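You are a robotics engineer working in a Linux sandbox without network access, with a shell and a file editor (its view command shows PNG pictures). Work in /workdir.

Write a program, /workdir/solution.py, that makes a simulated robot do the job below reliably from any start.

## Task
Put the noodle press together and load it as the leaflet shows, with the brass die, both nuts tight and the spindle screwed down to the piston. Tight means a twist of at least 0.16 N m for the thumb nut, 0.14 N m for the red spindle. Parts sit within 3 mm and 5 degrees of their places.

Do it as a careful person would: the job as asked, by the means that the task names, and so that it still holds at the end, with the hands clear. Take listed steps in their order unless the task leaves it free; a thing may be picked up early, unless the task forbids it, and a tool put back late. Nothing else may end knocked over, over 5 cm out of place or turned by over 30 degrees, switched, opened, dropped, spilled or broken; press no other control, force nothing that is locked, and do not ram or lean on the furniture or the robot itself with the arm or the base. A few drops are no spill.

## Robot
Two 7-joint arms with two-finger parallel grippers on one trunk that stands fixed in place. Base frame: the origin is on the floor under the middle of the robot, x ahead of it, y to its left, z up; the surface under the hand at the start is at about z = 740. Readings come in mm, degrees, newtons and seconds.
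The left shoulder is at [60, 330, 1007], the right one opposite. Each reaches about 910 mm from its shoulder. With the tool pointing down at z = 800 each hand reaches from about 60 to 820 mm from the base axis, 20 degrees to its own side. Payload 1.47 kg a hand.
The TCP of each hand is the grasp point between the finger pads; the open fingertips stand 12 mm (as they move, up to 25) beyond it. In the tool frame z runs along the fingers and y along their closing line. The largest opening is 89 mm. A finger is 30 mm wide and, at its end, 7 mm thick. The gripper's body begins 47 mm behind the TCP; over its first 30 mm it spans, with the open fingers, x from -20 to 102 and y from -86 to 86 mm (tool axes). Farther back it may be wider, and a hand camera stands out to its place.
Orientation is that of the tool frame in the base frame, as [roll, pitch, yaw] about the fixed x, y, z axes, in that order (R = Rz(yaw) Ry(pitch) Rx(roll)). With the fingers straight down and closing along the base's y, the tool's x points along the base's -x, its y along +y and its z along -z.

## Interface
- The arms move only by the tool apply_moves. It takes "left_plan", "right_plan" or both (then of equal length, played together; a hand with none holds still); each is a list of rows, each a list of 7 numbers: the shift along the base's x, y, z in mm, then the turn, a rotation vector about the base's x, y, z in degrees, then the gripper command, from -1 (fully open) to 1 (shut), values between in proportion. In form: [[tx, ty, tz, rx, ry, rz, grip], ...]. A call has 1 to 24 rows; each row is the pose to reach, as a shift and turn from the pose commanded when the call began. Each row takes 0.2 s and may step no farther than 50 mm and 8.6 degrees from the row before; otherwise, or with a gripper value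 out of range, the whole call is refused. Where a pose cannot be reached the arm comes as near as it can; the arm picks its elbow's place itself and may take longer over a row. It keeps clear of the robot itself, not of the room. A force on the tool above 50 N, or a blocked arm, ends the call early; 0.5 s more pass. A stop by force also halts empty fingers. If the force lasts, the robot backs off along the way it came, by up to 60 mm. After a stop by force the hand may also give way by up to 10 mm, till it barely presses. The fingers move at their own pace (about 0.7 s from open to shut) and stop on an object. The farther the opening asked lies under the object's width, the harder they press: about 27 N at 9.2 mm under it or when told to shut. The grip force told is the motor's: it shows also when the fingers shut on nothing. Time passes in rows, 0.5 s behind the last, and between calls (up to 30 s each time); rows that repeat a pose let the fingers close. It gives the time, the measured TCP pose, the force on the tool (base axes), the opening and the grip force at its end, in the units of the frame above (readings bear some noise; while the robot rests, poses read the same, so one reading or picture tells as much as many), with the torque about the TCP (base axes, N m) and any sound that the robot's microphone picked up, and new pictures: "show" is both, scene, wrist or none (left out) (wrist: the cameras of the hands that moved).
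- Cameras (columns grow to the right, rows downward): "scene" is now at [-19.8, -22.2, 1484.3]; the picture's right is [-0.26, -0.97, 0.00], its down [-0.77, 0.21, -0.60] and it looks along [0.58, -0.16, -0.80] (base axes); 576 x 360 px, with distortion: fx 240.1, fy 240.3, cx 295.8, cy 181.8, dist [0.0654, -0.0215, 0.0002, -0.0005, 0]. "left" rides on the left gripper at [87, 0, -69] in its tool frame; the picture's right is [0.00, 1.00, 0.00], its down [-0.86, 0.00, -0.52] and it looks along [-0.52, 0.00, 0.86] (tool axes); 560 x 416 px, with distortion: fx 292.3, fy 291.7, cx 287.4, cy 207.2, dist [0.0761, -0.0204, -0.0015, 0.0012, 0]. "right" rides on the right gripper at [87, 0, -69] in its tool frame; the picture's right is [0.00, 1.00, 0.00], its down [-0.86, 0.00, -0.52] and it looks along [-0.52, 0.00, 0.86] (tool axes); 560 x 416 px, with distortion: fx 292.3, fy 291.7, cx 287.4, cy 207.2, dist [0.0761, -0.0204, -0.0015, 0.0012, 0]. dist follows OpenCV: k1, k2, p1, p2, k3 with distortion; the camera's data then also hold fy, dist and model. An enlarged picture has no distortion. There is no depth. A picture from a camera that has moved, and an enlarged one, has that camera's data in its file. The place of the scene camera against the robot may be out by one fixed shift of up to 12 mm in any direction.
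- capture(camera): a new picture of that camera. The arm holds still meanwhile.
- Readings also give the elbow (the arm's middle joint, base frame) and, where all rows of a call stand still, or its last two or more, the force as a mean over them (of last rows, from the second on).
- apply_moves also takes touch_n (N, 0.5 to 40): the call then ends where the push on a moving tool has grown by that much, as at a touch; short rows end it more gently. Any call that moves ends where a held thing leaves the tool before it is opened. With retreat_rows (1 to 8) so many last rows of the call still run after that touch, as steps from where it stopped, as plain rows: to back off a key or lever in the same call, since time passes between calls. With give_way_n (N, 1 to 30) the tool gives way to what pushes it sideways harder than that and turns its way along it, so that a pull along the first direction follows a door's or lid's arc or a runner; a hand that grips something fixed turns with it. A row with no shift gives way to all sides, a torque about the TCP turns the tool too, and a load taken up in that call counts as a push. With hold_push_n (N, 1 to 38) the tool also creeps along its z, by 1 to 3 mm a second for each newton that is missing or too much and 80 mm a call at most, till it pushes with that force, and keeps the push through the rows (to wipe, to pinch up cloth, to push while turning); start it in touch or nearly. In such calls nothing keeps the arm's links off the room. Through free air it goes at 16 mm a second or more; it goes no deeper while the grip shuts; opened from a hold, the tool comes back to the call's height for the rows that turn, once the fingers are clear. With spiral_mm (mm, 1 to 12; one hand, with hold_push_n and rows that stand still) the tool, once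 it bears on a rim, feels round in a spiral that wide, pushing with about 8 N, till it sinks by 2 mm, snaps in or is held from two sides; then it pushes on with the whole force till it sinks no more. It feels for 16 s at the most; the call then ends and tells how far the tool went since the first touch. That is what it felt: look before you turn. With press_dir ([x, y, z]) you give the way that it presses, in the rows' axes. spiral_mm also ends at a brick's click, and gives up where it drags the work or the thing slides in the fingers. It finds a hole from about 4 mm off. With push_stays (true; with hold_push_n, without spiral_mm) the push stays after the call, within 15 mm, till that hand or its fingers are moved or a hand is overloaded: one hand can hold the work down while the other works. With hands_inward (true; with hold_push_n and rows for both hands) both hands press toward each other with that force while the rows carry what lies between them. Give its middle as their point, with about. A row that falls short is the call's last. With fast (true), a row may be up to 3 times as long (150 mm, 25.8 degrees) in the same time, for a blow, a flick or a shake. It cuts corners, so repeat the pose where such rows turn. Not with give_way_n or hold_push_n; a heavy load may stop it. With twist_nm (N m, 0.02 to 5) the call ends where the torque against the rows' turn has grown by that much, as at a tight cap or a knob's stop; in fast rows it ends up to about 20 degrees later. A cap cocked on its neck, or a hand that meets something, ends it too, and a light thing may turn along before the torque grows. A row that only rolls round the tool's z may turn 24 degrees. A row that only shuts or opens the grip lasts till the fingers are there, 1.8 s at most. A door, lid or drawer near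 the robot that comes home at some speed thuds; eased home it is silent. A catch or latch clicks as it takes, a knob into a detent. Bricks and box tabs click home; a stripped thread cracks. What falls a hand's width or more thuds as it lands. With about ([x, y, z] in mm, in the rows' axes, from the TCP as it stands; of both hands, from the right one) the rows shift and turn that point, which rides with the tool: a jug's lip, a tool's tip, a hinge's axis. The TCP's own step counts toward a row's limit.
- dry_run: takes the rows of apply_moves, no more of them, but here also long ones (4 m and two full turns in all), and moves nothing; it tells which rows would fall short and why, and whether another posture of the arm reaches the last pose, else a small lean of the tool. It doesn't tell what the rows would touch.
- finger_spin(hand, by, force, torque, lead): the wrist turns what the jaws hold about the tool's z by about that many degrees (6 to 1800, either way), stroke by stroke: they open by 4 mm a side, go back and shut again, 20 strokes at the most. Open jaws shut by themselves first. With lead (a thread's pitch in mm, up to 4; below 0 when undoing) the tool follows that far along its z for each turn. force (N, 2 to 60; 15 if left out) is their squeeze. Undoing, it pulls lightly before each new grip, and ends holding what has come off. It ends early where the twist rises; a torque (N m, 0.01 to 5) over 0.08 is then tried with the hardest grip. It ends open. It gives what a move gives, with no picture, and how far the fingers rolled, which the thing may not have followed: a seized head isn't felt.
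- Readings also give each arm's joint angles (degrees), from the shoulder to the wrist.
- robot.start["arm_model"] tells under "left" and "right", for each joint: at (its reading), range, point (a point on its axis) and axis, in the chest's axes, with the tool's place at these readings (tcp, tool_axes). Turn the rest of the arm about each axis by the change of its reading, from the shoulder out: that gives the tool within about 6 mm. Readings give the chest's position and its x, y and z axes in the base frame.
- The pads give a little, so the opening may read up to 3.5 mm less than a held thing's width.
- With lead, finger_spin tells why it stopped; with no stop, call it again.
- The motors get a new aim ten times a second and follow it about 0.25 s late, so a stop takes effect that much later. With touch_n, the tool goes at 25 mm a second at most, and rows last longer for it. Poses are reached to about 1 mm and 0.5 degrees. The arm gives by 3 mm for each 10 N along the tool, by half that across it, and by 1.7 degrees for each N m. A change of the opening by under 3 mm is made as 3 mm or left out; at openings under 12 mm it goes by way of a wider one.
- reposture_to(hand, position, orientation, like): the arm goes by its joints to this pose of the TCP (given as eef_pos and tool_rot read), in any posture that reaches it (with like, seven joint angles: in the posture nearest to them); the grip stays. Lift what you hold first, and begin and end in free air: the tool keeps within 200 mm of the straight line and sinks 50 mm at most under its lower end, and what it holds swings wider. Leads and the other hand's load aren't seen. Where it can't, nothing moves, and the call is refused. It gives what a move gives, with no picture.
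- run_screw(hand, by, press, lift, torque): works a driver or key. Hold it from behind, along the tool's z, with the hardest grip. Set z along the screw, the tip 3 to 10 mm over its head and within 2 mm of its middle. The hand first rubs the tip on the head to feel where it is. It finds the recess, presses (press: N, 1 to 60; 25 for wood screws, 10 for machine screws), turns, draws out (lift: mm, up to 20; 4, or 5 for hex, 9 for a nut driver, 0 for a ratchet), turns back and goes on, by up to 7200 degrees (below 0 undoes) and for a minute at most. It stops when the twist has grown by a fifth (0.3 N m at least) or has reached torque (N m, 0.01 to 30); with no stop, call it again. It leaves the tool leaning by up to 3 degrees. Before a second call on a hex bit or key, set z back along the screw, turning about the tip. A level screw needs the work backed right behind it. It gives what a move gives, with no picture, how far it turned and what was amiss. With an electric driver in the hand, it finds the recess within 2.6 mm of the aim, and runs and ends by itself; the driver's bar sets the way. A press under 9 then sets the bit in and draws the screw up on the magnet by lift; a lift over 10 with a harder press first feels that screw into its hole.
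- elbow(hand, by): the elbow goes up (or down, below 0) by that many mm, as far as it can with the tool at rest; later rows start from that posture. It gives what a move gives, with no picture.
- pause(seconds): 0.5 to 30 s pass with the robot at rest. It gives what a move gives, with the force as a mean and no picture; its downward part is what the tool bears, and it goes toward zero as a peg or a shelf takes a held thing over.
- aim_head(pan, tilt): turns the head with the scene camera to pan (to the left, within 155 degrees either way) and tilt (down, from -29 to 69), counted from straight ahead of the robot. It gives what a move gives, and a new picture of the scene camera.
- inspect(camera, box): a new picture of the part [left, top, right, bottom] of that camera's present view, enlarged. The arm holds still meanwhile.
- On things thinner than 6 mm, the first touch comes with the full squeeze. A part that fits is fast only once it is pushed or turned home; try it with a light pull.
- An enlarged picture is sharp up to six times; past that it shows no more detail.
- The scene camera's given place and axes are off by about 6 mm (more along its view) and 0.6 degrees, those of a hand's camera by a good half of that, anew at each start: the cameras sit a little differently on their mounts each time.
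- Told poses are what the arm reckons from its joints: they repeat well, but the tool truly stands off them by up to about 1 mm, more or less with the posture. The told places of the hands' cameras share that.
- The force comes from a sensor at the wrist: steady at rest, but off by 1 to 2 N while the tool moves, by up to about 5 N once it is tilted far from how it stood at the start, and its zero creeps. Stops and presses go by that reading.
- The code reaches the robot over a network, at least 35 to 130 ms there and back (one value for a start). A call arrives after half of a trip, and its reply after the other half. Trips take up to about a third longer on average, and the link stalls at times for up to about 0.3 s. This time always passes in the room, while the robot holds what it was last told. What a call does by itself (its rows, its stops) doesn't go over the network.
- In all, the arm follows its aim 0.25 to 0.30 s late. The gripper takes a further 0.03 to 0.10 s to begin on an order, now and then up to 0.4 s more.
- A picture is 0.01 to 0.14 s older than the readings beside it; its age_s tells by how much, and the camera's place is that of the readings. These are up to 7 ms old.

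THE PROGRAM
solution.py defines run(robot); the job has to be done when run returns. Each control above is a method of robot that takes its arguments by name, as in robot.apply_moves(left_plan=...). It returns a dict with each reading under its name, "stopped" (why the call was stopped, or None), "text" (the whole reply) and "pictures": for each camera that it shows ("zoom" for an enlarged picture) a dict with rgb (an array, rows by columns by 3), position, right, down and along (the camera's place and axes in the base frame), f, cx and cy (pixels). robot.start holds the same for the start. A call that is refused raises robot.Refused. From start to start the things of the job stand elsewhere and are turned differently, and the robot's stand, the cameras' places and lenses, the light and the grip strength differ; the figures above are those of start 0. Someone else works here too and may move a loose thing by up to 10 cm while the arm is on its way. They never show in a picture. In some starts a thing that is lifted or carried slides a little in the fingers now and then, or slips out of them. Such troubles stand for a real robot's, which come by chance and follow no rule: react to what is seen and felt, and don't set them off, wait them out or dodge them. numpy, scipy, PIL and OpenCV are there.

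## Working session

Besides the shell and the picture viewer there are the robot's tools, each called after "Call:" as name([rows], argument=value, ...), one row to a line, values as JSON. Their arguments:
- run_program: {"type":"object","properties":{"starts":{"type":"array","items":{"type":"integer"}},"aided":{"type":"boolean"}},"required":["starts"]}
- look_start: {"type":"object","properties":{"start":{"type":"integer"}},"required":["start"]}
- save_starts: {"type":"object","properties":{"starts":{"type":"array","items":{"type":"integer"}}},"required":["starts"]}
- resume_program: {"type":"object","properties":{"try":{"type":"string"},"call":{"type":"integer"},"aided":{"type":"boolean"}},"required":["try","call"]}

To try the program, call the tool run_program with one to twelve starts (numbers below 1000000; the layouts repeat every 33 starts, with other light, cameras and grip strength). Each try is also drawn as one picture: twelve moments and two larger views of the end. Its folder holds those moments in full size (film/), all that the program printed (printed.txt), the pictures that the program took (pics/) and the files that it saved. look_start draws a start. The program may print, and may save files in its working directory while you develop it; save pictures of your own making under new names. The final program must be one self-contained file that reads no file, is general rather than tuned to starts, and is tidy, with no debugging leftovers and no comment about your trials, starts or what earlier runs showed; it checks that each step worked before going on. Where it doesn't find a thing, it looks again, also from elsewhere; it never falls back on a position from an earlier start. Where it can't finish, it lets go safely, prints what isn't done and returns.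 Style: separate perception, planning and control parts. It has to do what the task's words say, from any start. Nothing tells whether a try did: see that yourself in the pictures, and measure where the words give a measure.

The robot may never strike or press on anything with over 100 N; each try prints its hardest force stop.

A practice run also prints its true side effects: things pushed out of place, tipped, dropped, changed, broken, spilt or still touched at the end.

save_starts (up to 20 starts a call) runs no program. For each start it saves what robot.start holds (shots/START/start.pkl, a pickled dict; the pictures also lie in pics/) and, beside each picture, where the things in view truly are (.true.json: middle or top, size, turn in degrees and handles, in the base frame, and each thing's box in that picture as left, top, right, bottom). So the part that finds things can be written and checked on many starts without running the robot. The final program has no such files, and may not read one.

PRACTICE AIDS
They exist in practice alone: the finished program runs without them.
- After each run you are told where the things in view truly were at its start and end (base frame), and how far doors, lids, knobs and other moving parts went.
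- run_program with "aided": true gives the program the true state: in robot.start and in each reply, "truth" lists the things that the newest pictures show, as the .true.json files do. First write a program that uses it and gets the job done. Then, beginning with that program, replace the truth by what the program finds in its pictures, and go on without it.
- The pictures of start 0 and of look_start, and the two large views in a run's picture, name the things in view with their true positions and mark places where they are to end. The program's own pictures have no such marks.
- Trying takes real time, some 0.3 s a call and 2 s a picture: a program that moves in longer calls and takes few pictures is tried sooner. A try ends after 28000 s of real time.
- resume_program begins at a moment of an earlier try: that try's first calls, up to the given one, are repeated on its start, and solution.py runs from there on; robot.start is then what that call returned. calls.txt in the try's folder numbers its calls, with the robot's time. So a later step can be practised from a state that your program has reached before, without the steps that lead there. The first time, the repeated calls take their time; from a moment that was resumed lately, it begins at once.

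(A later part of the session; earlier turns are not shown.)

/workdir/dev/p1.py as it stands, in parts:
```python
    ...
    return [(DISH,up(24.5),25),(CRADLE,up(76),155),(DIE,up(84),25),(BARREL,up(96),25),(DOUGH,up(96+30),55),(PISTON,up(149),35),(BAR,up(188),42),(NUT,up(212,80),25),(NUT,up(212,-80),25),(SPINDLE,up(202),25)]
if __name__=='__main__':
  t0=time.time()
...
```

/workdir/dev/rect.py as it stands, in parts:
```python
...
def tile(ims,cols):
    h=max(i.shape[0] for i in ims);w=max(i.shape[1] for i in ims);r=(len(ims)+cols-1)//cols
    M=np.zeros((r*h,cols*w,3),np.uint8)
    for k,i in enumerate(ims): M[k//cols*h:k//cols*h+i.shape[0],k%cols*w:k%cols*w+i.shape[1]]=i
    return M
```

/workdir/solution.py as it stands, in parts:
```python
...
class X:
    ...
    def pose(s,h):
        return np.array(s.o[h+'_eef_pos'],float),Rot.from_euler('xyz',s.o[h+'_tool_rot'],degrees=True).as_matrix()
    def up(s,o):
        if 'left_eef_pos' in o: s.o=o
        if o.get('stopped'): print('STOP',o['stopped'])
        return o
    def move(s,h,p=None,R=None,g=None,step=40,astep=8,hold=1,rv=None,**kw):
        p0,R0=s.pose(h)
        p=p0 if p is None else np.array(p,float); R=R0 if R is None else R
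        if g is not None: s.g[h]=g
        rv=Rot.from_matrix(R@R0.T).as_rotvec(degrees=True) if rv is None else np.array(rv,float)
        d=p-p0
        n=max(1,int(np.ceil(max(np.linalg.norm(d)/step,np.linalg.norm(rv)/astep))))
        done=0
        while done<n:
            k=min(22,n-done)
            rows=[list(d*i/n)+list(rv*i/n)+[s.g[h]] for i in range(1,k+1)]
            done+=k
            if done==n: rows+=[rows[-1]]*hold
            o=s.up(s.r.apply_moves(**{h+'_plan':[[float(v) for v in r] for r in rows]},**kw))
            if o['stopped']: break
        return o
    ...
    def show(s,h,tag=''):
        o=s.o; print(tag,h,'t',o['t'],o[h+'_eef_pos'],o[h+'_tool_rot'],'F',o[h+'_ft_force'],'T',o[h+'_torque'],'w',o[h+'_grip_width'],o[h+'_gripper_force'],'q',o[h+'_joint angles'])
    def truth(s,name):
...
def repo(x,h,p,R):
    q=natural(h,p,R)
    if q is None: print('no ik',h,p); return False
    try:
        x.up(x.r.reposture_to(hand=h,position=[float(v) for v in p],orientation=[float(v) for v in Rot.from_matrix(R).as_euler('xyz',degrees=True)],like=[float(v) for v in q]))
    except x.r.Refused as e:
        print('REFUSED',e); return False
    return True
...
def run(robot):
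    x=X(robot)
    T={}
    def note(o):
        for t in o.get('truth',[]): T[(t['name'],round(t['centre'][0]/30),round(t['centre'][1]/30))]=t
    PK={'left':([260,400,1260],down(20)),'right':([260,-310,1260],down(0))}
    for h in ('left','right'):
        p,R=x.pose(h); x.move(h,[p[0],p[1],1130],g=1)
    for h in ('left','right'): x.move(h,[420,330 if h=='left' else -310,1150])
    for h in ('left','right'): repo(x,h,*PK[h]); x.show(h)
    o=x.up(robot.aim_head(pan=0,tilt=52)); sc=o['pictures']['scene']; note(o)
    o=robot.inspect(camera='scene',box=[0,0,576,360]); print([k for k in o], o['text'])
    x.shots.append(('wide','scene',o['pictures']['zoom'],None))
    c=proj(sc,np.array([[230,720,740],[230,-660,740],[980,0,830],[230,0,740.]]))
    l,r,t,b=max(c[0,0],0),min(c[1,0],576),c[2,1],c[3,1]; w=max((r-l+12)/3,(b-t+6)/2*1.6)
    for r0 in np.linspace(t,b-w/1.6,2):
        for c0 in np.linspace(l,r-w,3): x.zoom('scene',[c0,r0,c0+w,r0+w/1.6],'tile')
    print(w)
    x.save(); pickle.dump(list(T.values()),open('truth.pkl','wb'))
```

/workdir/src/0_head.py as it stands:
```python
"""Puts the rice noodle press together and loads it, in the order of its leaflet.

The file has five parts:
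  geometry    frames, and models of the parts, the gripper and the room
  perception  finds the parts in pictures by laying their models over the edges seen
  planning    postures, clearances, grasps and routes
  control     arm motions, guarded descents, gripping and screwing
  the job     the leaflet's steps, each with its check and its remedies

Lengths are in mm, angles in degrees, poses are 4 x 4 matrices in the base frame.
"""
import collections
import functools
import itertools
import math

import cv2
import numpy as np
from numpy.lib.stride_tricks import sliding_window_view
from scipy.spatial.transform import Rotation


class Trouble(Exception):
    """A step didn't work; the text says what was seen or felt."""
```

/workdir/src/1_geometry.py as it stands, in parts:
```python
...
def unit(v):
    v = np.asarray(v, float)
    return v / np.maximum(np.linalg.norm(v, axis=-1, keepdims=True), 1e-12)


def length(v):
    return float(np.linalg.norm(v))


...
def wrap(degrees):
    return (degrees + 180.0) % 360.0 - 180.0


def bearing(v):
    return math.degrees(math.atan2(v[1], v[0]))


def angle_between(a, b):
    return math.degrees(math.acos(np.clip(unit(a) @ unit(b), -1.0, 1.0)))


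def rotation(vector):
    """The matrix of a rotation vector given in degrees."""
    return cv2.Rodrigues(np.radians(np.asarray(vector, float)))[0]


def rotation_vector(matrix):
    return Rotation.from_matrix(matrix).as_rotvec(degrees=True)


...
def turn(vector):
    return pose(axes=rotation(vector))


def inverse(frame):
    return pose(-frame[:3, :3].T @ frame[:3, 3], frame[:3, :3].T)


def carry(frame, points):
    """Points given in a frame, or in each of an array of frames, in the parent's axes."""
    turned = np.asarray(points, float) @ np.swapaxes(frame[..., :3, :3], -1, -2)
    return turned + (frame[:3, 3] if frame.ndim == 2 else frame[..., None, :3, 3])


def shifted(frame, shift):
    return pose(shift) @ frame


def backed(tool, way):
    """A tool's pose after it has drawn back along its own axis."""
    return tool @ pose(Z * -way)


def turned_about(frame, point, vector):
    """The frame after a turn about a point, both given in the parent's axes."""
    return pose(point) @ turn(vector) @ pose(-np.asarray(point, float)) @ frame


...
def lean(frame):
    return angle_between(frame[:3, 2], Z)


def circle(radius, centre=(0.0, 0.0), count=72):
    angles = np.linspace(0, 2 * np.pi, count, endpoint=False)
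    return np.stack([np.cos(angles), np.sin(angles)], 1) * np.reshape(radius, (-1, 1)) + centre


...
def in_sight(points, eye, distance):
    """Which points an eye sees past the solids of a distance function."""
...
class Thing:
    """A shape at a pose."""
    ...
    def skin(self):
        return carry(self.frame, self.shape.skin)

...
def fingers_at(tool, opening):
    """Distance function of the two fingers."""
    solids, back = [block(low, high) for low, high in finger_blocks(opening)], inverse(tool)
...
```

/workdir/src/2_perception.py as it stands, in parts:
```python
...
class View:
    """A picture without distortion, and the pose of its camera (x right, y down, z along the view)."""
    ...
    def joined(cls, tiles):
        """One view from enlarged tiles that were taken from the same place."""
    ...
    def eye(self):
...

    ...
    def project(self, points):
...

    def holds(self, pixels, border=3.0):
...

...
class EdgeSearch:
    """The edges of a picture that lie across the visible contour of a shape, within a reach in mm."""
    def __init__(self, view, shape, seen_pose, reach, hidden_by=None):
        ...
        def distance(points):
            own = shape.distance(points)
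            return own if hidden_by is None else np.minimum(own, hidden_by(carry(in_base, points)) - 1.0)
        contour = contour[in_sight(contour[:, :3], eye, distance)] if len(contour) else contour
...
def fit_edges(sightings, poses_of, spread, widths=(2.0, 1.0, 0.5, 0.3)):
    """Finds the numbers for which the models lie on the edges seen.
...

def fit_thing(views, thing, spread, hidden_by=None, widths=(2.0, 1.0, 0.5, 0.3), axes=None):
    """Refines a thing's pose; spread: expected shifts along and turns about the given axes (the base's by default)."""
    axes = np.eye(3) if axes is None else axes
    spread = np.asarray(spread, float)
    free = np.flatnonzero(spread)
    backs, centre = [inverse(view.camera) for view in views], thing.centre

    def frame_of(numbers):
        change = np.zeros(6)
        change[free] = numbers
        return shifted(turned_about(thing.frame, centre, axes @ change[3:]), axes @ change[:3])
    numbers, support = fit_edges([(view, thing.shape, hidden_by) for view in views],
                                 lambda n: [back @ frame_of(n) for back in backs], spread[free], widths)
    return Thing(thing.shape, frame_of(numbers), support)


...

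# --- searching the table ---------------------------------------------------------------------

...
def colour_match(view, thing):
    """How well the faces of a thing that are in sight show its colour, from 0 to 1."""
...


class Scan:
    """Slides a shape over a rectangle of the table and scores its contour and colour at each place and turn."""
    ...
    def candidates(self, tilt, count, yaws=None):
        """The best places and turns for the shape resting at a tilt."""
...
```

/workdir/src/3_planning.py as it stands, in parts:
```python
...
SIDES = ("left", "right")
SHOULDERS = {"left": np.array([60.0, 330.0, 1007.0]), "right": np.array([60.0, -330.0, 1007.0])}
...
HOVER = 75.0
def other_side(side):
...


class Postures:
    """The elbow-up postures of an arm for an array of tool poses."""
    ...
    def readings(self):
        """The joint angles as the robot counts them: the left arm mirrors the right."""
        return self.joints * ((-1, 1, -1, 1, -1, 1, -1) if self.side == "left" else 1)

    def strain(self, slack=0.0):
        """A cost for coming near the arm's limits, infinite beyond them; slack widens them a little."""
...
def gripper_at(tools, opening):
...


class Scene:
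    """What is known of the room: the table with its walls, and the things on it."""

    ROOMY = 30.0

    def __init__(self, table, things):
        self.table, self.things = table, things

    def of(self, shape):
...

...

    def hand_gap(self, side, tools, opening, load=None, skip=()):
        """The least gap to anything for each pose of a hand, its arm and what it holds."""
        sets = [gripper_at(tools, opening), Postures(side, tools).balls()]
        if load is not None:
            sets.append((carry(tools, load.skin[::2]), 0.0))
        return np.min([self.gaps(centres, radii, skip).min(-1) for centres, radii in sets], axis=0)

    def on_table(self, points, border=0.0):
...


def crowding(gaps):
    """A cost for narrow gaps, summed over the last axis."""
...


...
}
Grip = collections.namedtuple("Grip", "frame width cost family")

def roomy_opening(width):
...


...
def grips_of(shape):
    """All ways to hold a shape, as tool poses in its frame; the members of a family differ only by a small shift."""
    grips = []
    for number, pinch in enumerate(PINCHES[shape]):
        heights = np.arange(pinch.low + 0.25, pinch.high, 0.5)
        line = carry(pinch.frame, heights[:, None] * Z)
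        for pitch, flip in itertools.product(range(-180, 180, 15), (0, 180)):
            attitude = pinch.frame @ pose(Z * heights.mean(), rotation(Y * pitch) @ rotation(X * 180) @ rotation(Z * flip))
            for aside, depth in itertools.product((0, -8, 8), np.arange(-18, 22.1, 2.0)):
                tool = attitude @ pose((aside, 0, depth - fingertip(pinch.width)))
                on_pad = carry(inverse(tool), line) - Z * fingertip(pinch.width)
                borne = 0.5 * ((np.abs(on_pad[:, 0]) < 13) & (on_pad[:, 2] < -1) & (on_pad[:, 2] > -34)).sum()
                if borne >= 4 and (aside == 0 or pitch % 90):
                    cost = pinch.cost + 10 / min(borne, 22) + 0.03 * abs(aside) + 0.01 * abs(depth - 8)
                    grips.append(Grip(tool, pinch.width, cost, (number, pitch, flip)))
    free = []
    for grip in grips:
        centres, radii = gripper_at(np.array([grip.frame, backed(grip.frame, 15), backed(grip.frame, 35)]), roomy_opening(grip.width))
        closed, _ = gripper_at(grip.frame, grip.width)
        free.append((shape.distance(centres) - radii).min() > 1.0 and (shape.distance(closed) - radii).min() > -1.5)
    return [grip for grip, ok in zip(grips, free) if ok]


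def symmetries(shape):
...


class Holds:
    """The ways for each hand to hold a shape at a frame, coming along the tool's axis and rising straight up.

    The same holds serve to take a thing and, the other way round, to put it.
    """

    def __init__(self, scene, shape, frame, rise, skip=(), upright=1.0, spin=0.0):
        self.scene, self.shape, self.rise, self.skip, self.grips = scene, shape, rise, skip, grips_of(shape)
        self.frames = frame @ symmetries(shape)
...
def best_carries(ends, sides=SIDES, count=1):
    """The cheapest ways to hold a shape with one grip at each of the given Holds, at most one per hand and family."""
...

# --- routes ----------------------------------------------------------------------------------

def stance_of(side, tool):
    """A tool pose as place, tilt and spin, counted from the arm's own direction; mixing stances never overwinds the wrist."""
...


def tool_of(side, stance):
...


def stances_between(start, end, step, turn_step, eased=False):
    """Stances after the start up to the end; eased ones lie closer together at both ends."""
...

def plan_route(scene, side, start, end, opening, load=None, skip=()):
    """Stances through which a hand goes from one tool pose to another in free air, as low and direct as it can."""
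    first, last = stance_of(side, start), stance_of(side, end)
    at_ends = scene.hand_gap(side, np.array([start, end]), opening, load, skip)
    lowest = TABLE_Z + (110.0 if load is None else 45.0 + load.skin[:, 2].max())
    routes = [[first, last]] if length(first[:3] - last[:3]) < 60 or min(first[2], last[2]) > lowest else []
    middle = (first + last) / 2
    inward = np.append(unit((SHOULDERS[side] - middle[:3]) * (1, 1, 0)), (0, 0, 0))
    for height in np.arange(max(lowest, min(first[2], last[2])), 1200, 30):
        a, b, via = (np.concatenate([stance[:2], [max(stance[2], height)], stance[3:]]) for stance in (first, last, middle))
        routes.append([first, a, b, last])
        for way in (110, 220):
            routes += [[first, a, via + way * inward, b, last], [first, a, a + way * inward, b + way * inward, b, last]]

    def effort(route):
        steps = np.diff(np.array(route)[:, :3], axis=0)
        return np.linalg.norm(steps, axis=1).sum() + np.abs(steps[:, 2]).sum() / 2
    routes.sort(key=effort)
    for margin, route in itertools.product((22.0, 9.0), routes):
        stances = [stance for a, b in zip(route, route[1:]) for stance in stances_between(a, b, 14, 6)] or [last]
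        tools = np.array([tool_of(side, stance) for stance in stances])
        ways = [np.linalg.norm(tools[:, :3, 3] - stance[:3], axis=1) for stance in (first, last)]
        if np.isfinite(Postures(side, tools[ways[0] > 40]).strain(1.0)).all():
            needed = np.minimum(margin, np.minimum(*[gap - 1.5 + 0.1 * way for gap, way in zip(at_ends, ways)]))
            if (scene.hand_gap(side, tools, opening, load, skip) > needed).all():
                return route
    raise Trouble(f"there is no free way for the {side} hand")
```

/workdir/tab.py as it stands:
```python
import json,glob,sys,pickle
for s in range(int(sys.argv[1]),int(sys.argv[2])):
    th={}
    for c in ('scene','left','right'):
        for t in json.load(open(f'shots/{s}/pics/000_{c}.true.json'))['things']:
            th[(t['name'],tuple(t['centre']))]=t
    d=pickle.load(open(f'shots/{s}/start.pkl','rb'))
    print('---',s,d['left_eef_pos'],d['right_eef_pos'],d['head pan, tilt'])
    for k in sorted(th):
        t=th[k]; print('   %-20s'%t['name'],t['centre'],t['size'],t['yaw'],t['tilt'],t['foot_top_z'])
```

```bash
cd /workdir; wc -l src/*; for s in 5 7 9 12; do python3 tab.py $s $((s+1)) | cut -c1-100; done
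```

```text
   25 src/0_head.py
  428 src/1_geometry.py
  298 src/2_perception.py
  303 src/3_planning.py
 1054 total
--- 5 [421.5, 392.7, 1019.2] [463.0, -4.9, 1045.3] [13.2, 49.3]
   brass die            [339.0, 419.0, 750.0] [57.0, 57.0, 20.0] -11.0 0 [740.0, 760.0]
   cross bar            [838.0, 16.0, 749.0] [192.0, 28.0, 17.0] -71.0 0 [740.0, 757.0]
   dough board          [515.0, -178.0, 742.0] [76.0, 76.0, 5.0] -77.0 0 [740.0, 745.0]
   noodle dish          [408.0, 323.0, 759.0] [91.0, 91.0, 38.0] 102.0 0 [740.0, 778.0]
   noodle press leaflet [822.0, 384.0, 873.0] [420.0, 193.0, 265.0] -90.0 0 [740.0, 1005.0]
   noodle press stand   [626.0, 206.0, 847.0] [220.0, 120.0, 215.0] 108.0 0 [740.0, 955.0]
   piston               [461.0, 165.0, 757.0] [42.0, 42.0, 34.0] 121.0 0 [740.0, 774.0]
   red spindle          [682.0, -217.0, 756.0] [47.0, 47.0, 65.0] -138.0 71 [723.0, 789.0]
   rice dough           [417.0, -8.0, 766.0] [39.0, 39.0, 53.0] 10.0 0 [740.0, 793.0]
   slotted steel die    [340.0, 551.0, 750.0] [57.0, 57.0, 20.0] -77.0 0 [740.0, 760.0]
   spindle rest         [686.0, -123.0, 755.0] [56.0, 56.0, 30.0] -77.0 0 [740.0, 770.0]
   steel barrel         [436.0, 67.0, 775.0] [48.0, 48.0, 70.0] -144.0 0 [740.0, 810.0]
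   thumb nut            [384.0, 194.0, 748.0] [30.0, 30.0, 17.0] -34.0 0 [740.0, 757.0]
   thumb nut            [607.0, 22.0, 748.0] [30.0, 30.0, 17.0] 100.0 0 [740.0, 757.0]
   wooden cradle        [525.0, 532.0, 748.0] [196.0, 76.0, 16.0] 126.0 0 [740.0, 756.0]
--- 7 [410.2, 492.2, 1022.9] [390.6, 32.7, 1095.1] [17.8, 50.2]
   brass die            [322.0, 515.0, 750.0] [57.0, 57.0, 20.0] -59.0 0 [740.0, 760.0]
   cross bar            [557.0, 98.0, 749.0] [192.0, 28.0, 17.0] 24.0 0 [740.0, 757.0]
   dough board          [526.0, -106.0, 742.0] [76.0, 76.0, 5.0] -75.0 0 [740.0, 745.0]
   noodle dish          [351.0, 393.0, 759.0] [91.0, 91.0, 38.0] -7.0 0 [740.0, 778.0]
   noodle press stand   [534.0, 280.0, 847.0] [220.0, 120.0, 215.0] -69.0 0 [740.0, 955.0]
   piston               [375.0, 242.0, 757.0] [42.0, 42.0, 34.0] -52.0 0 [740.0, 774.0]
   red spindle          [701.0, -132.0, 756.0] [47.0, 47.0, 65.0] 92.0 71 [723.0, 789.0]
   rice dough           [629.0, -154.0, 766.0] [39.0, 39.0, 53.0] 108.0 0 [740.0, 793.0]
   slotted steel die    [333.0, 618.0, 750.0] [57.0, 57.0, 20.0] -75.0 0 [740.0, 760.0]
   steel barrel         [662.0, 309.0, 775.0] [48.0, 48.0, 70.0] 25.0 0 [740.0, 810.0]
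   thumb nut            [441.0, 29.0, 748.0] [30.0, 30.0, 17.0] 14.0 0 [740.0, 757.0]
   thumb nut            [721.0, 139.0, 748.0] [30.0, 30.0, 17.0] -67.0 0 [740.0, 757.0]
   wooden cradle        [513.0, 578.0, 748.0] [196.0, 76.0, 16.0] 137.0 0 [740.0, 756.0]
--- 9 [371.8, 124.1, 1100.1] [412.5, -209.2, 1018.9] [6.5, 46.1]
   brass die            [472.0, 389.0, 750.0] [57.0, 57.0, 20.0] 27.0 0 [740.0, 760.0]
   cross bar            [640.0, -146.0, 749.0] [192.0, 28.0, 17.0] -94.0 0 [740.0, 757.0]
   dough board          [557.0, -206.0, 742.0] [76.0, 76.0, 5.0] -87.0 0 [740.0, 745.0]
   noodle dish          [504.0, 202.0, 759.0] [91.0, 91.0, 38.0] 75.0 0 [740.0, 778.0]
   noodle press stand   [680.0, 150.0, 847.0] [220.0, 120.0, 215.0] 91.0 0 [740.0, 955.0]
   piston               [574.0, -317.0, 757.0] [42.0, 42.0, 34.0] 134.0 0 [740.0, 774.0]
   red spindle          [713.0, -22.0, 756.0] [47.0, 47.0, 65.0] 74.0 71 [723.0, 789.0]
   rice dough           [509.0, 10.0, 766.0] [39.0, 39.0, 53.0] 79.0 0 [740.0, 793.0]
   spindle rest         [736.0, -181.0, 755.0] [56.0, 56.0, 30.0] -87.0 0 [740.0, 770.0]
   steel barrel         [697.0, -315.0, 775.0] [48.0, 48.0, 70.0] 154.0 0 [740.0, 810.0]
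   thumb nut            [862.0, 95.0, 748.0] [30.0, 30.0, 17.0] 2.0 0 [740.0, 757.0]
   thumb nut            [886.0, -66.0, 748.0] [30.0, 30.0, 17.0] -154.0 0 [740.0, 757.0]
   wooden cradle        [667.0, 371.0, 748.0] [196.0, 76.0, 16.0] 145.0 0 [740.0, 756.0]
--- 12 [455.2, 192.5, 1009.8] [461.4, -218.9, 1076.8] [-0.3, 47.1]
   brass die            [758.0, 148.0, 750.0] [57.0, 57.0, 20.0] 128.0 0 [740.0, 760.0]
   cross bar            [807.0, -172.0, 749.0] [192.0, 28.0, 17.0] 8.0 0 [740.0, 757.0]
   dough board          [513.0, -383.0, 742.0] [76.0, 76.0, 5.0] -97.0 0 [740.0, 745.0]
   noodle dish          [511.0, 214.0, 759.0] [91.0, 91.0, 38.0] -16.0 0 [740.0, 778.0]
   noodle press stand   [679.0, 29.0, 847.0] [220.0, 120.0, 215.0] -9.0 0 [740.0, 955.0]
   piston               [741.0, -270.0, 757.0] [42.0, 42.0, 34.0] -180.0 0 [740.0, 774.0]
   red spindle          [557.0, -142.0, 756.0] [47.0, 47.0, 65.0] -65.0 71 [719.0, 794.0]
   rice dough           [595.0, -389.0, 766.0] [39.0, 39.0, 53.0] -150.0 0 [740.0, 793.0]
   slotted steel die    [596.0, 363.0, 750.0] [57.0, 57.0, 20.0] -97.0 0 [740.0, 760.0]
   spindle rest         [694.0, -389.0, 755.0] [56.0, 56.0, 30.0] -97.0 0 [740.0, 770.0]
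   steel barrel         [507.0, -33.0, 775.0] [48.0, 48.0, 70.0] -171.0 0 [740.0, 810.0]
   thumb nut            [472.0, -263.0, 748.0] [30.0, 30.0, 17.0] -132.0 0 [740.0, 757.0]
   thumb nut            [613.0, -168.0, 748.0] [30.0, 30.0, 17.0] 43.0 0 [740.0, 757.0]
   wooden cradle        [704.0, 352.0, 748.0] [196.0, 76.0, 16.0] 93.0 0 [740.0, 756.0]
```

```bash
cd /workdir; python3 - <<'E'
p='/workdir/src/2_perception.py'
s=open(p).read()
def R(a,b):
    global s
    assert a in s,a
    s=s.replace(a,b)
old=s[s.index("def fit_thing("):s.index("# --- searching the table")]
R(old,'''def fit_thing(views, thing, spread, hidden_by=None, widths=(2.0, 1.0, 0.5, 0.3), axes=None, riders=()):
    """Refines a thing's pose; spread: expected shifts along and turns about the given axes (the base's by default).

    riders: things that sit on it and move with it.
    """
    axes = np.eye(3) if axes is None else axes
    spread = np.asarray(spread, float)
    free, centre = np.flatnonzero(spread), thing.centre
    pairs = list(itertools.product(views, [thing, *riders]))

    def motion_of(numbers):
        change = np.zeros(6)
        change[free] = numbers
        return shifted(turned_about(np.eye(4), centre, axes @ change[3:]), axes @ change[:3])

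    def poses_of(numbers):
        motion = motion_of(numbers)
        return [inverse(view.camera) @ motion @ each.frame for view, each in pairs]
    numbers, support = fit_edges([(view, each.shape, hidden_by and hidden_by(each)) for view, each in pairs],
                                 poses_of, spread[free], widths)
    return Thing(thing.shape, motion_of(numbers) @ thing.frame, support)


def calibrate(views, stand, stand_spread, error_spread, hiders=None):
    """The error of a camera's told pose, and the stand's pose, from views of the stand."""
    def error_of(numbers):
        return pose(numbers[3:6], rotation(numbers[6:]))

    def frame_of(numbers):
        return shifted(stand.frame @ turn(Z * numbers[2]), (numbers[0], numbers[1], 0))
    numbers, support = fit_edges([(view, STAND, hider) for view, hider in zip(views, hiders or [None] * len(views))],
                                 lambda n: [inverse(view.camera @ error_of(n)) @ frame_of(n) for view in views],
                                 (*stand_spread, *error_spread), (5.0, 3.5, 2.0, 1.2, 0.7, 0.5, 0.3, 0.25))
    return error_of(numbers), Thing(STAND, frame_of(numbers), support)


def hider(things, fingers=None):
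    """For any thing, the distance function of all else that may stand before it."""
    def before(target):
        solids = [thing.distance for thing in things if thing is not target and thing.shape is not DISH
                  and length((thing.centre - target.centre)[:2]) < thing.shape.radius + target.shape.radius + 90]
        solids += [fingers] if fingers else []
        return (lambda points: np.min([solid(points) for solid in solids], axis=0)) if solids else None
    return before


''')
R('''own if hidden_by is None else np.minimum(own, hidden_by(carry(in_base, points)) - 1.0)''',
  '''own if hidden_by is None else np.minimum(own, hidden_by(carry(in_base, points)) - 0.2)''')
s+='''

def refine(view, guess, others, fingers=None, slack=0.7):
    """Fits a thing that rests on the table or leans on the board; slack is the doubt in the table's height."""
    shape, hidden_by = guess.shape, hider(others, fingers)
    widths = (2.5, 1.5, 0.8, 0.5, 0.4, 0.3)
    if shape is SPINDLE:
        rolled = [Thing(shape, guess.frame @ turn(Z * roll)) for roll in (0, 20, 40)]
        return max((fit_thing([view], each, (3, 3, 3, 3, 3, 12), hidden_by, widths, each.frame[:3, :3]) for each in rolled),
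                   key=lambda thing: thing.score)
    yaw = 4.0 if shape.period or 10 < lean(guess.frame) < 170 else 0.0
    flat = fit_thing([view], guess, (4, 4, slack, 0, 0, yaw), hidden_by, widths)
    if shape is DOUGH or any(other.shape is BOARD and other.distance(guess.skin).min() < 3 for other in others):
        leaning = fit_thing([view], guess, (4, 4, 3, 6, 6, yaw), hidden_by, widths)
        return leaning if leaning.score > flat.score + 0.05 else flat
    return flat


def clashes(thing, others):
    """Whether a thing would take up the room of another."""
    return any(min(other.distance(thing.skin).min(), thing.distance(other.skin).min()) < -3.0
               or other.shape is thing.shape and length(other.centre - thing.centre) < 15
               for other in others if BOARD not in (other.shape, thing.shape) or other.shape is thing.shape)


def search(view, shape, low, high, others, tilts=None, count=3, fingers=None, slack=0.7):
    """Things of a shape that a picture shows in a rectangle of the table, the surest first."""
    scan, found = Scan(view, shape, low, high), []
    screens = [other for other in others if other.shape is LEAFLET]
    for tilt in tilts or shape.tilts[:1]:
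        for guess in scan.candidates(tilt, count):
            if guess.score > 0.55 and all(in_sight(guess.centre[None], view.eye, screen.distance)[0] for screen in screens):
                thing = refine(view, guess, others, fingers, slack)
                thing.colour = colour_match(view, thing)
                thing.rank = guess.score + thing.score
                if thing.score > 0.33 and not clashes(thing, others):
                    found.append(thing)
    return sorted(found, key=lambda thing: -thing.rank)


def find_room(view):
    """The table with its walls and the leaflet, in a wide picture of the head camera."""
    widths = (10, 7, 5, 4)
    table = Scan(view, TABLE, (450, -480), (920, 240)).candidates(0, 1, np.arange(-27, 27.1, 1.5))[0]
    table = fit_thing([view], table, (15, 15, 4, 0, 0, 2), widths=widths)
    leaflets = Scan(view, LEAFLET, (520, -400), (1000, 800)).candidates(0, 3, np.arange(-40, 40.1, 3))
    leaflets = [each for each in leaflets if each.score > 0.85 and carry(inverse(table.frame), each.centre)[1] < 740]
    return table, [fit_thing([view], each, (15, 15, 4, 0, 0, 3), widths=widths) for each in leaflets[:1]]


ON_TABLE = [STAND, DISH, CRADLE, DIE, STEEL_DIE, BARREL, DOUGH, PISTON, BAR, NUT, NUT, SPINDLE, REST, BOARD]
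WORK_AREA = (220.0, -700.0), (960.0, 720.0)


def find_all(view, scene):
    """The things on the table that the scene doesn't hold yet; of two that claim one place, the surer gets it."""
    missing = collections.Counter(ON_TABLE) - collections.Counter(thing.shape for thing in scene.things)
    claims = [thing for shape, count in missing.items() for thing in search(view, shape, *WORK_AREA, scene.things, count=count + 2, slack=3)]
    found = []
    for thing in sorted(claims, key=lambda thing: -thing.rank):
        if (missing[thing.shape] and thing.rank > 1.3 and thing.colour > 0.15 and scene.on_table(thing.centre[None])
                and not clashes(thing, found)):
            missing[thing.shape] -= 1
            found.append(thing)
    return found
'''
open(p,'w').write(s)

p='/workdir/src/3_planning.py'
s=open(p).read()
R("itertools.product(range(-180, 180, 15), (0, 180))","itertools.product(PITCHES, (0, 180))")
R('''Grip = collections.namedtuple''','''PITCHES = sorted({*range(-180, 180, 15), -37, -22, -10, -5, 5, 10, 22, 37})
Grip = collections.namedtuple''')
R("(aside == 0 or pitch % 90)","(aside == 0 or abs(wrap(2 * pitch)) > 20)")
R('''    def hand_gap(self, side, tools, opening, load=None, skip=()):
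        """The least gap to anything for each pose of a hand, its arm and what it holds."""
        sets = [gripper_at(tools, opening), Postures(side, tools).balls()]
        if load is not None:
            sets.append((carry(tools, load.skin[::2]), 0.0))
        return np.min([self.gaps(centres, radii, skip).min(-1) for centres, radii in sets], axis=0)
''','''    def hand_gap(self, side, tools, opening, load=None, other_arm=None):
        """The least gap to anything for each pose of a hand, its arm and what it holds."""
        balls = arm_balls(side, tools, opening, load)
        gap = self.gaps(*balls).min(-1)
        return gap if other_arm is None else np.minimum(gap, gap_between(balls, other_arm))
''')
R('''class Scene:''','''def arm_balls(side, tools, opening, load=None):
    """The balls of a hand, its arm and what it holds."""
    sets = [gripper_at(tools, opening), Postures(side, tools).balls()]
    if load is not None:
        sets.append((carry(tools, load.skin[::2]), np.zeros(len(load.skin[::2]))))
    return np.concatenate([centres for centres, _ in sets], -2), np.concatenate([radii for _, radii in sets])


def gap_between(balls, others):
    """The least gap between two sets of balls; the first may be an array of sets."""
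    spans = cdist(balls[0].reshape(-1, 3), others[0].reshape(-1, 3)) - np.resize(others[1], others[0].size // 3)
    return (spans.min(1).reshape(balls[0].shape[:-1]) - balls[1]).min(-1)


class Scene:''')
R("def plan_route(scene, side, start, end, opening, load=None, skip=()):","def plan_route(scene, side, start, end, opening, load=None, other_arm=None):")
R("opening, load, skip)\n    lowest","opening, load, other_arm)\n    lowest")
R("(scene.hand_gap(side, tools, opening, load, skip) > needed)","(scene.hand_gap(side, tools, opening, load, other_arm) > needed)")
R('''# --- routes ---''','''Handover = collections.namedtuple("Handover", "cost take put second meeting")


def plan_handover(scene, picks, puts):
    """How one hand takes a thing and passes it to the other, which can put it; second is that one's pose on the thing."""
    pairs = [(take, put) for side in SIDES for take in best_carries([picks], [side], 14)
             for put in best_carries([puts], [other_side(side)], 6)]
    best = None
    for take, put in sorted(pairs, key=lambda pair: pair[0].cost + pair[1].cost):
        if best and take.cost + put.cost + 1.0 > best.cost:
            break
        first, seconds = take.grip.frame, symmetries(picks.shape) @ put.grip.frame
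        leaving = gripper_at(np.array([backed(first, way) for way in (0, 15, 35)]), roomy_opening(take.grip.width))
        coming = gripper_at(np.stack([backed(seconds, way) for way in (0, 15, 35, HOVER)], 1), roomy_opening(put.grip.width))
        gaps = np.minimum(gap_between(coming, gripper_at(first, take.grip.width)).min(1),
                          gap_between(gripper_at(seconds, put.grip.width), leaving))
        for number in np.argsort(-gaps)[:4]:
            if gaps[number] > 2.5:
                cost, meeting = plan_meeting(scene, picks.skip, take.side, first, seconds[number])
                cost += take.cost + put.cost + 2 * crowding(gaps[number:number + 1])
                if cost < (best.cost if best else np.inf):
                    best = Handover(cost, take, put, seconds[number], meeting)
    return best


@functools.lru_cache(None)
def meeting_poses(side):
    """Poses in front of the robot in which a hand may take something from the other."""
    inward = -1 if side == "left" else 1
    return np.array([tool_of(side, (x, y, z, inward * roll, pitch, spin))
                     for x, y, z in itertools.product((360, 440, 520), range(-210, 211, 70), (900, 980, 1060))
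                     for roll, pitch, spin in itertools.product((0, 25, 50, 75), (-25, 0, 25), range(-120, 121, 30))])


def plan_meeting(scene, skip, giver, first, second):
    """The cost and the thing's frame where two hands with these poses on it can meet."""
    frames = meeting_poses(other_side(giver)) @ inverse(second)
    holders = ((giver, first), (other_side(giver), second))
    costs = (frames[:, 2, 3] - 900) / 100
    for side, grip in holders:
        live = np.isfinite(costs)
        costs[live] += np.maximum(*[Postures(side, backed(frames[live] @ grip, way)).strain() for way in (0, HOVER)])
    for number in np.argsort(costs)[:min(150, np.isfinite(costs).sum())]:
        tools = [np.array([backed(frames[number] @ grip, way) for way in (0, HOVER)]) for _, grip in holders]
        arms = [arm_balls(side, each, 60) for (side, _), each in zip(holders, tools)]
        if (min(scene.gaps(*arm, skip).min() for arm in arms) >= scene.ROOMY
                and gap_between(*[Postures(side, each).balls() for (side, _), each in zip(holders, tools)]).min() > 40):
            return costs[number], frames[number]
    return np.inf, None


def viewpoints(scene, side, target, distances):
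    """Free tool poses from which a hand's camera looks at a point, and their costs."""
    tools, costs = [], []
    for distance, slant, azimuth, roll in itertools.product(distances, (15, 32, 50), range(0, 360, 30), range(0, 360, 30)):
        axes = rotation(Z * azimuth) @ rotation(Y * (180 - slant)) @ rotation(Z * roll)
        tools.append(pose(target - distance * axes[:, 2], axes) @ inverse(CAMERA_AT))
        costs.append(2 * math.log(distance / distances[0]) + (angle_between(tools[-1][:3, 2], -Z) / 35) ** 2)
    tools = np.array(tools)
    costs = costs + Postures(side, tools).strain()
    live = np.flatnonzero(costs < 6)
    live = live[(scene.hand_gap(side, shifted(tools[live], Z * -25), FULL_OPENING) >= scene.ROOMY) & (tools[live, 2, 3] > TABLE_Z + 130)]
    return tools[live], costs[live]


def varied(tools, costs, count):
    """Some cheap poses that are turned far against each other."""
    chosen = [costs.argmin()]
    while len(chosen) < count:
        apart = 3 - np.einsum("aij,bij->ab", tools[:, :3, :3], tools[chosen, :3, :3])
        chosen.append((4 * np.sqrt(np.maximum(apart.min(1), 0)) - costs).argmax())
    return tools[chosen]


# --- routes ---''')
open(p,'w').write(s)

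p='/workdir/src/0_head.py'
s=open(p).read()
R("from scipy.spatial.transform","from scipy.spatial.distance import cdist\nfrom scipy.spatial.transform")
s+='''

class Dropped(Trouble):
    """What a hand held is no longer in it."""
'''
open(p,'w').write(s)
E
cat > src/4_control.py <<'E'


# ======================================================================================
# Control
# ======================================================================================

ROWS_PER_CALL = 22
GIVE = np.array([0.15, 0.15, 0.3])  # mm that the tool gives for each newton, in its own axes


class Rig:
    """The robot with its latest readings."""

    def __init__(self, robot):
        self.robot, self.readings = robot, robot.start
        self.hands = {side: Hand(self, side) for side in SIDES}
        self.head_error = np.eye(4)

    def call(self, name, **arguments):
        try:
            reply = getattr(self.robot, name)(**arguments)
        except self.robot.Refused as refusal:
            raise Trouble(f"{name} was refused: {refusal}") from None
        if "left_eef_pos" in reply:
            self.readings = reply
        return reply

    def picture(self, camera, box, error):
        view = View.of(self.call("inspect", camera=camera, box=[int(round(edge)) for edge in box])["pictures"]["zoom"])
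        view.camera = view.camera @ error
        return view

    def head_wide(self):
        return self.picture("scene", self._head_box(), self.head_error)

    def head_close(self):
        """One sharp picture of the work area, joined from enlarged tiles."""
        head = View.of(self.call("aim_head", pan=0, tilt=52)["pictures"]["scene"])
        (near, right), (far, left) = WORK_AREA
        corners = head.project([(near, left, TABLE_Z), (near, right, TABLE_Z), (far + 20, 0, TABLE_Z + 90), (near, 0, TABLE_Z)])
        columns, rows = self._head_box()[2:]
        first, last, top, bottom = max(corners[0, 0], 0), min(corners[1, 0], columns), corners[2, 1], corners[3, 1]
        width = max((last - first + 12) / 3, (bottom - top + 6) / 2 * columns / rows)
        height = width * rows / columns
        return View.joined([self.picture("scene", (column, row, column + width, row + height), self.head_error)
                            for row in (top, bottom - height) for column in np.linspace(first, last - width, 3)])

    def _head_box(self):
        return (0, 0, *np.shape(self.robot.start["pictures"]["scene"]["rgb"])[1::-1])


class Hand:
    """One arm with its gripper and camera; load is what it holds, as a Thing in the tool frame."""

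    def __init__(self, rig, side):
        self.rig, self.side = rig, side
        self.asked, self.load = FULL_OPENING, None
        self.camera_error = np.eye(4)

    def _reading(self, name):
        return np.array(self.rig.readings[f"{self.side}_{name}"], float)

    @property
    def tool(self):
        return pose(self._reading("eef_pos"), Rotation.from_euler("xyz", self._reading("tool_rot"), degrees=True).as_matrix())

    @property
    def force(self):
        return self._reading("ft_force")

    @property
    def torque(self):
        return self._reading("torque")

    @property
    def opening(self):
        return float(self._reading("grip_width"))

    @property
    def joints(self):
        return self._reading("joint angles")

    @property
    def fingers(self):
        return fingers_at(self.tool, self.opening)

    @property
    def balls(self):
        return arm_balls(self.side, self.tool, self.opening, self.load)

    @property
    def held(self):
        """The load where it is now."""
        return Thing(self.load.shape, self.tool @ self.load.frame)

    def picture(self, points=None, margin=0.0):
        """A picture of the hand's camera, enlarged to some points and a margin in mm around them."""
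        lens = self.rig.robot.start["pictures"][self.side]
        size = np.array(np.shape(lens["rgb"])[1::-1], float)
        box = np.append((0, 0), size)
        if points is not None:
            seen = carry(inverse(self.tool @ CAMERA_AT), points)
            depths = np.maximum(seen[:, 2:], 30.0)
            pixels = np.clip((lens["cx"], lens["cy"]) + lens["f"] * seen[:, :2] / depths, 0, size)
            span = np.ptp(pixels, axis=0) + 2 * (margin + 3) * lens["f"] / depths.min()
            half = size * np.clip((span / size).max(), 1 / 5, 1) / 2
            middle = np.clip((pixels.min(0) + pixels.max(0)) / 2, half, size - half)
            box = np.append(middle - half, middle + half)
        return self.rig.picture(self.side, box, self.camera_error)

    # --- motions ---

    def play(self, rows, **guards):
        """Plays rows of shift, turn and opening; tells whether a guard has ended them."""
        plan = [[*map(float, row[:6]), float(np.clip(1 - 2 * row[6] / FULL_OPENING, -1, 1))] for row in rows]
        stop = self.rig.call("apply_moves", **{f"{self.side}_plan": plan}, **guards)["stopped"]
        if stop and "left the tool" in stop and self.load is not None:
            raise Dropped(f"the {self.load.shape.name} slipped out of the {self.side} hand")
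        if stop and not ("was asked" in stop or "left the tool" in stop):
            raise Trouble(f"the {self.side} arm stopped: {stop}")
        return bool(stop)

    def follow(self, tools, rest=0, **guards):
        """Goes through tool poses, one per row, and rests at the last."""
        origin, tools = self.tool, list(tools) + [tools[-1]] * rest
        for first in range(0, len(tools), ROWS_PER_CALL):
            part = tools[first:first + ROWS_PER_CALL]
            rows = [[*(tool[:3, 3] - origin[:3, 3]), *rotation_vector(tool[:3, :3] @ origin[:3, :3].T), self.asked] for tool in part]
            if self.play(rows, **guards):
                return True
            origin = part[-1]
        return False

    def straight(self, tool, step=20.0, rest=0, **guards):
        """Goes straight to a pose nearby."""
        start = self.tool
        shift, vector = tool[:3, 3] - start[:3, 3], rotation_vector(tool[:3, :3] @ start[:3, :3].T)
        count = max(1, math.ceil(length(shift) / step), math.ceil(length(vector) / 4))
        return self.follow([pose(start[:3, 3] + shift * k / count, rotation(vector * k / count) @ start[:3, :3])
                            for k in range(1, count + 1)], rest, **guards)

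    def travel(self, route):
        """Follows a planned route and makes sure that the tool has come to its end."""
        step = 42.0 if self.load is None else 32.0
        end = tool_of(self.side, route[-1])
        stances = [stance for a, b in zip(route, route[1:]) for stance in stances_between(a, b, step, 7.0, eased=True)]
        self.follow([tool_of(self.side, stance) for stance in stances] or [end], rest=1)
        if self.misses(end, 6.0, 3.0) or np.abs(self.joints - Postures(self.side, end).readings).max() > 40:
            self.reposture(end)
        if self.misses(end, 6.0, 3.0):
            raise Trouble(f"the {self.side} hand fell short of its aim")

    def misses(self, tool, shift, angle):
        miss = inverse(tool) @ self.tool
        return length(miss[:3, 3]) > shift or length(rotation_vector(miss[:3, :3])) > angle

    def reposture(self, tool):
        self.rig.call("reposture_to", hand=self.side, position=tool[:3, 3].tolist(),
                      orientation=Rotation.from_matrix(tool[:3, :3]).as_euler("xyz", degrees=True).tolist(),
                      like=Postures(self.side, tool).readings.tolist())

    def set_opening(self, opening):
        self.asked = opening
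        self.play([[0, 0, 0, 0, 0, 0, opening]] * 2)

    def rest_force(self):
        """The force on the tool as a mean at rest."""
        self.play([[0, 0, 0, 0, 0, 0, self.asked]] * 2)
        return self.force

    def yield_to(self, push):
        """Shifts the tool by as much as takes a push off it."""
        axes = self.tool[:3, :3]
        self.play([[*(axes @ (GIVE * (axes.T @ push))), 0, 0, 0, self.asked]] * 2)

    def lower(self, seat_height, narrows):
        """Lowers the load until it bears on its seat, easing it in where it meets a rim.

        narrows: heights above the seat at which it enters something. Gives the height left and the force at rest.
        """
        free = self.rest_force()
        aim = self.tool
        feelers = [np.append(offset, 0) for radius, count in ((1.3, 6), (2.6, 9)) for offset in circle(radius, count=count)]
        start = aim[:3, 3].copy()
        for _ in range(30):
            height, heights = self.tool[2, 3] - seat_height, []
            while height > -4.0:
                height -= 1.5 if any(-3 < height - narrow < 8 for narrow in (0, *narrows)) else 4.5
                heights.append(height)
            here = self.tool
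            touched = self.follow([shifted(here, Z * (seat_height + height - here[2, 3])) for height in heights or [-4.0]], touch_n=3.0)
            push = self.rest_force() - free
            left = self.tool[2, 3] - seat_height
            trace("lower", touched, "left", round(left, 2), "push", push, "xy", self.tool[:2, 3] - start[:2])
            if left < 1.5:
                self.yield_to(push - Z * min(push[2], 1.0))
                return left
            sideways = push * (1, 1, 0)
            if length(sideways) > max(0.8, 0.2 * push[2]):
                self.yield_to(push + 2.5 * unit(sideways))
            elif push[2] > 1.5:
                if not feelers:
                    break
                self.yield_to(push + 6 * Z)
                self.straight(pose(np.append((start + feelers.pop(0))[:2], self.tool[2, 3]), aim[:3, :3]))
        raise Trouble(f"the {self.load.shape.name} doesn't go in; it stays {left:.0f} mm too high")
E
cat > src/5_job.py <<'E'


# ======================================================================================
# The job
# ======================================================================================

PARKED = {"left": (260, 400, 1260, 0, 0, 0), "right": (260, -310, 1260, 0, 0, 0)}
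LIFT = 40.0

# A step of the leaflet: the part, what it sits on and where, how far above that the hand lets go,
# and the heights above that at which it enters something.
Step = collections.namedtuple("Step", "shape base place fall narrows")
STEPS = [
    Step(DISH, STAND, (0, 0, 24.5), 0, (4,)),
    Step(CRADLE, STAND, (0, 0, 76), 0, (139, 112)),
    Step(DIE, CRADLE, (0, 0, 8), 0, (8,)),
    Step(BARREL, DIE, (0, 0, 12), 0, (8,)),
    Step(DOUGH, BARREL, (0, 0, 0), 32, (38,)),
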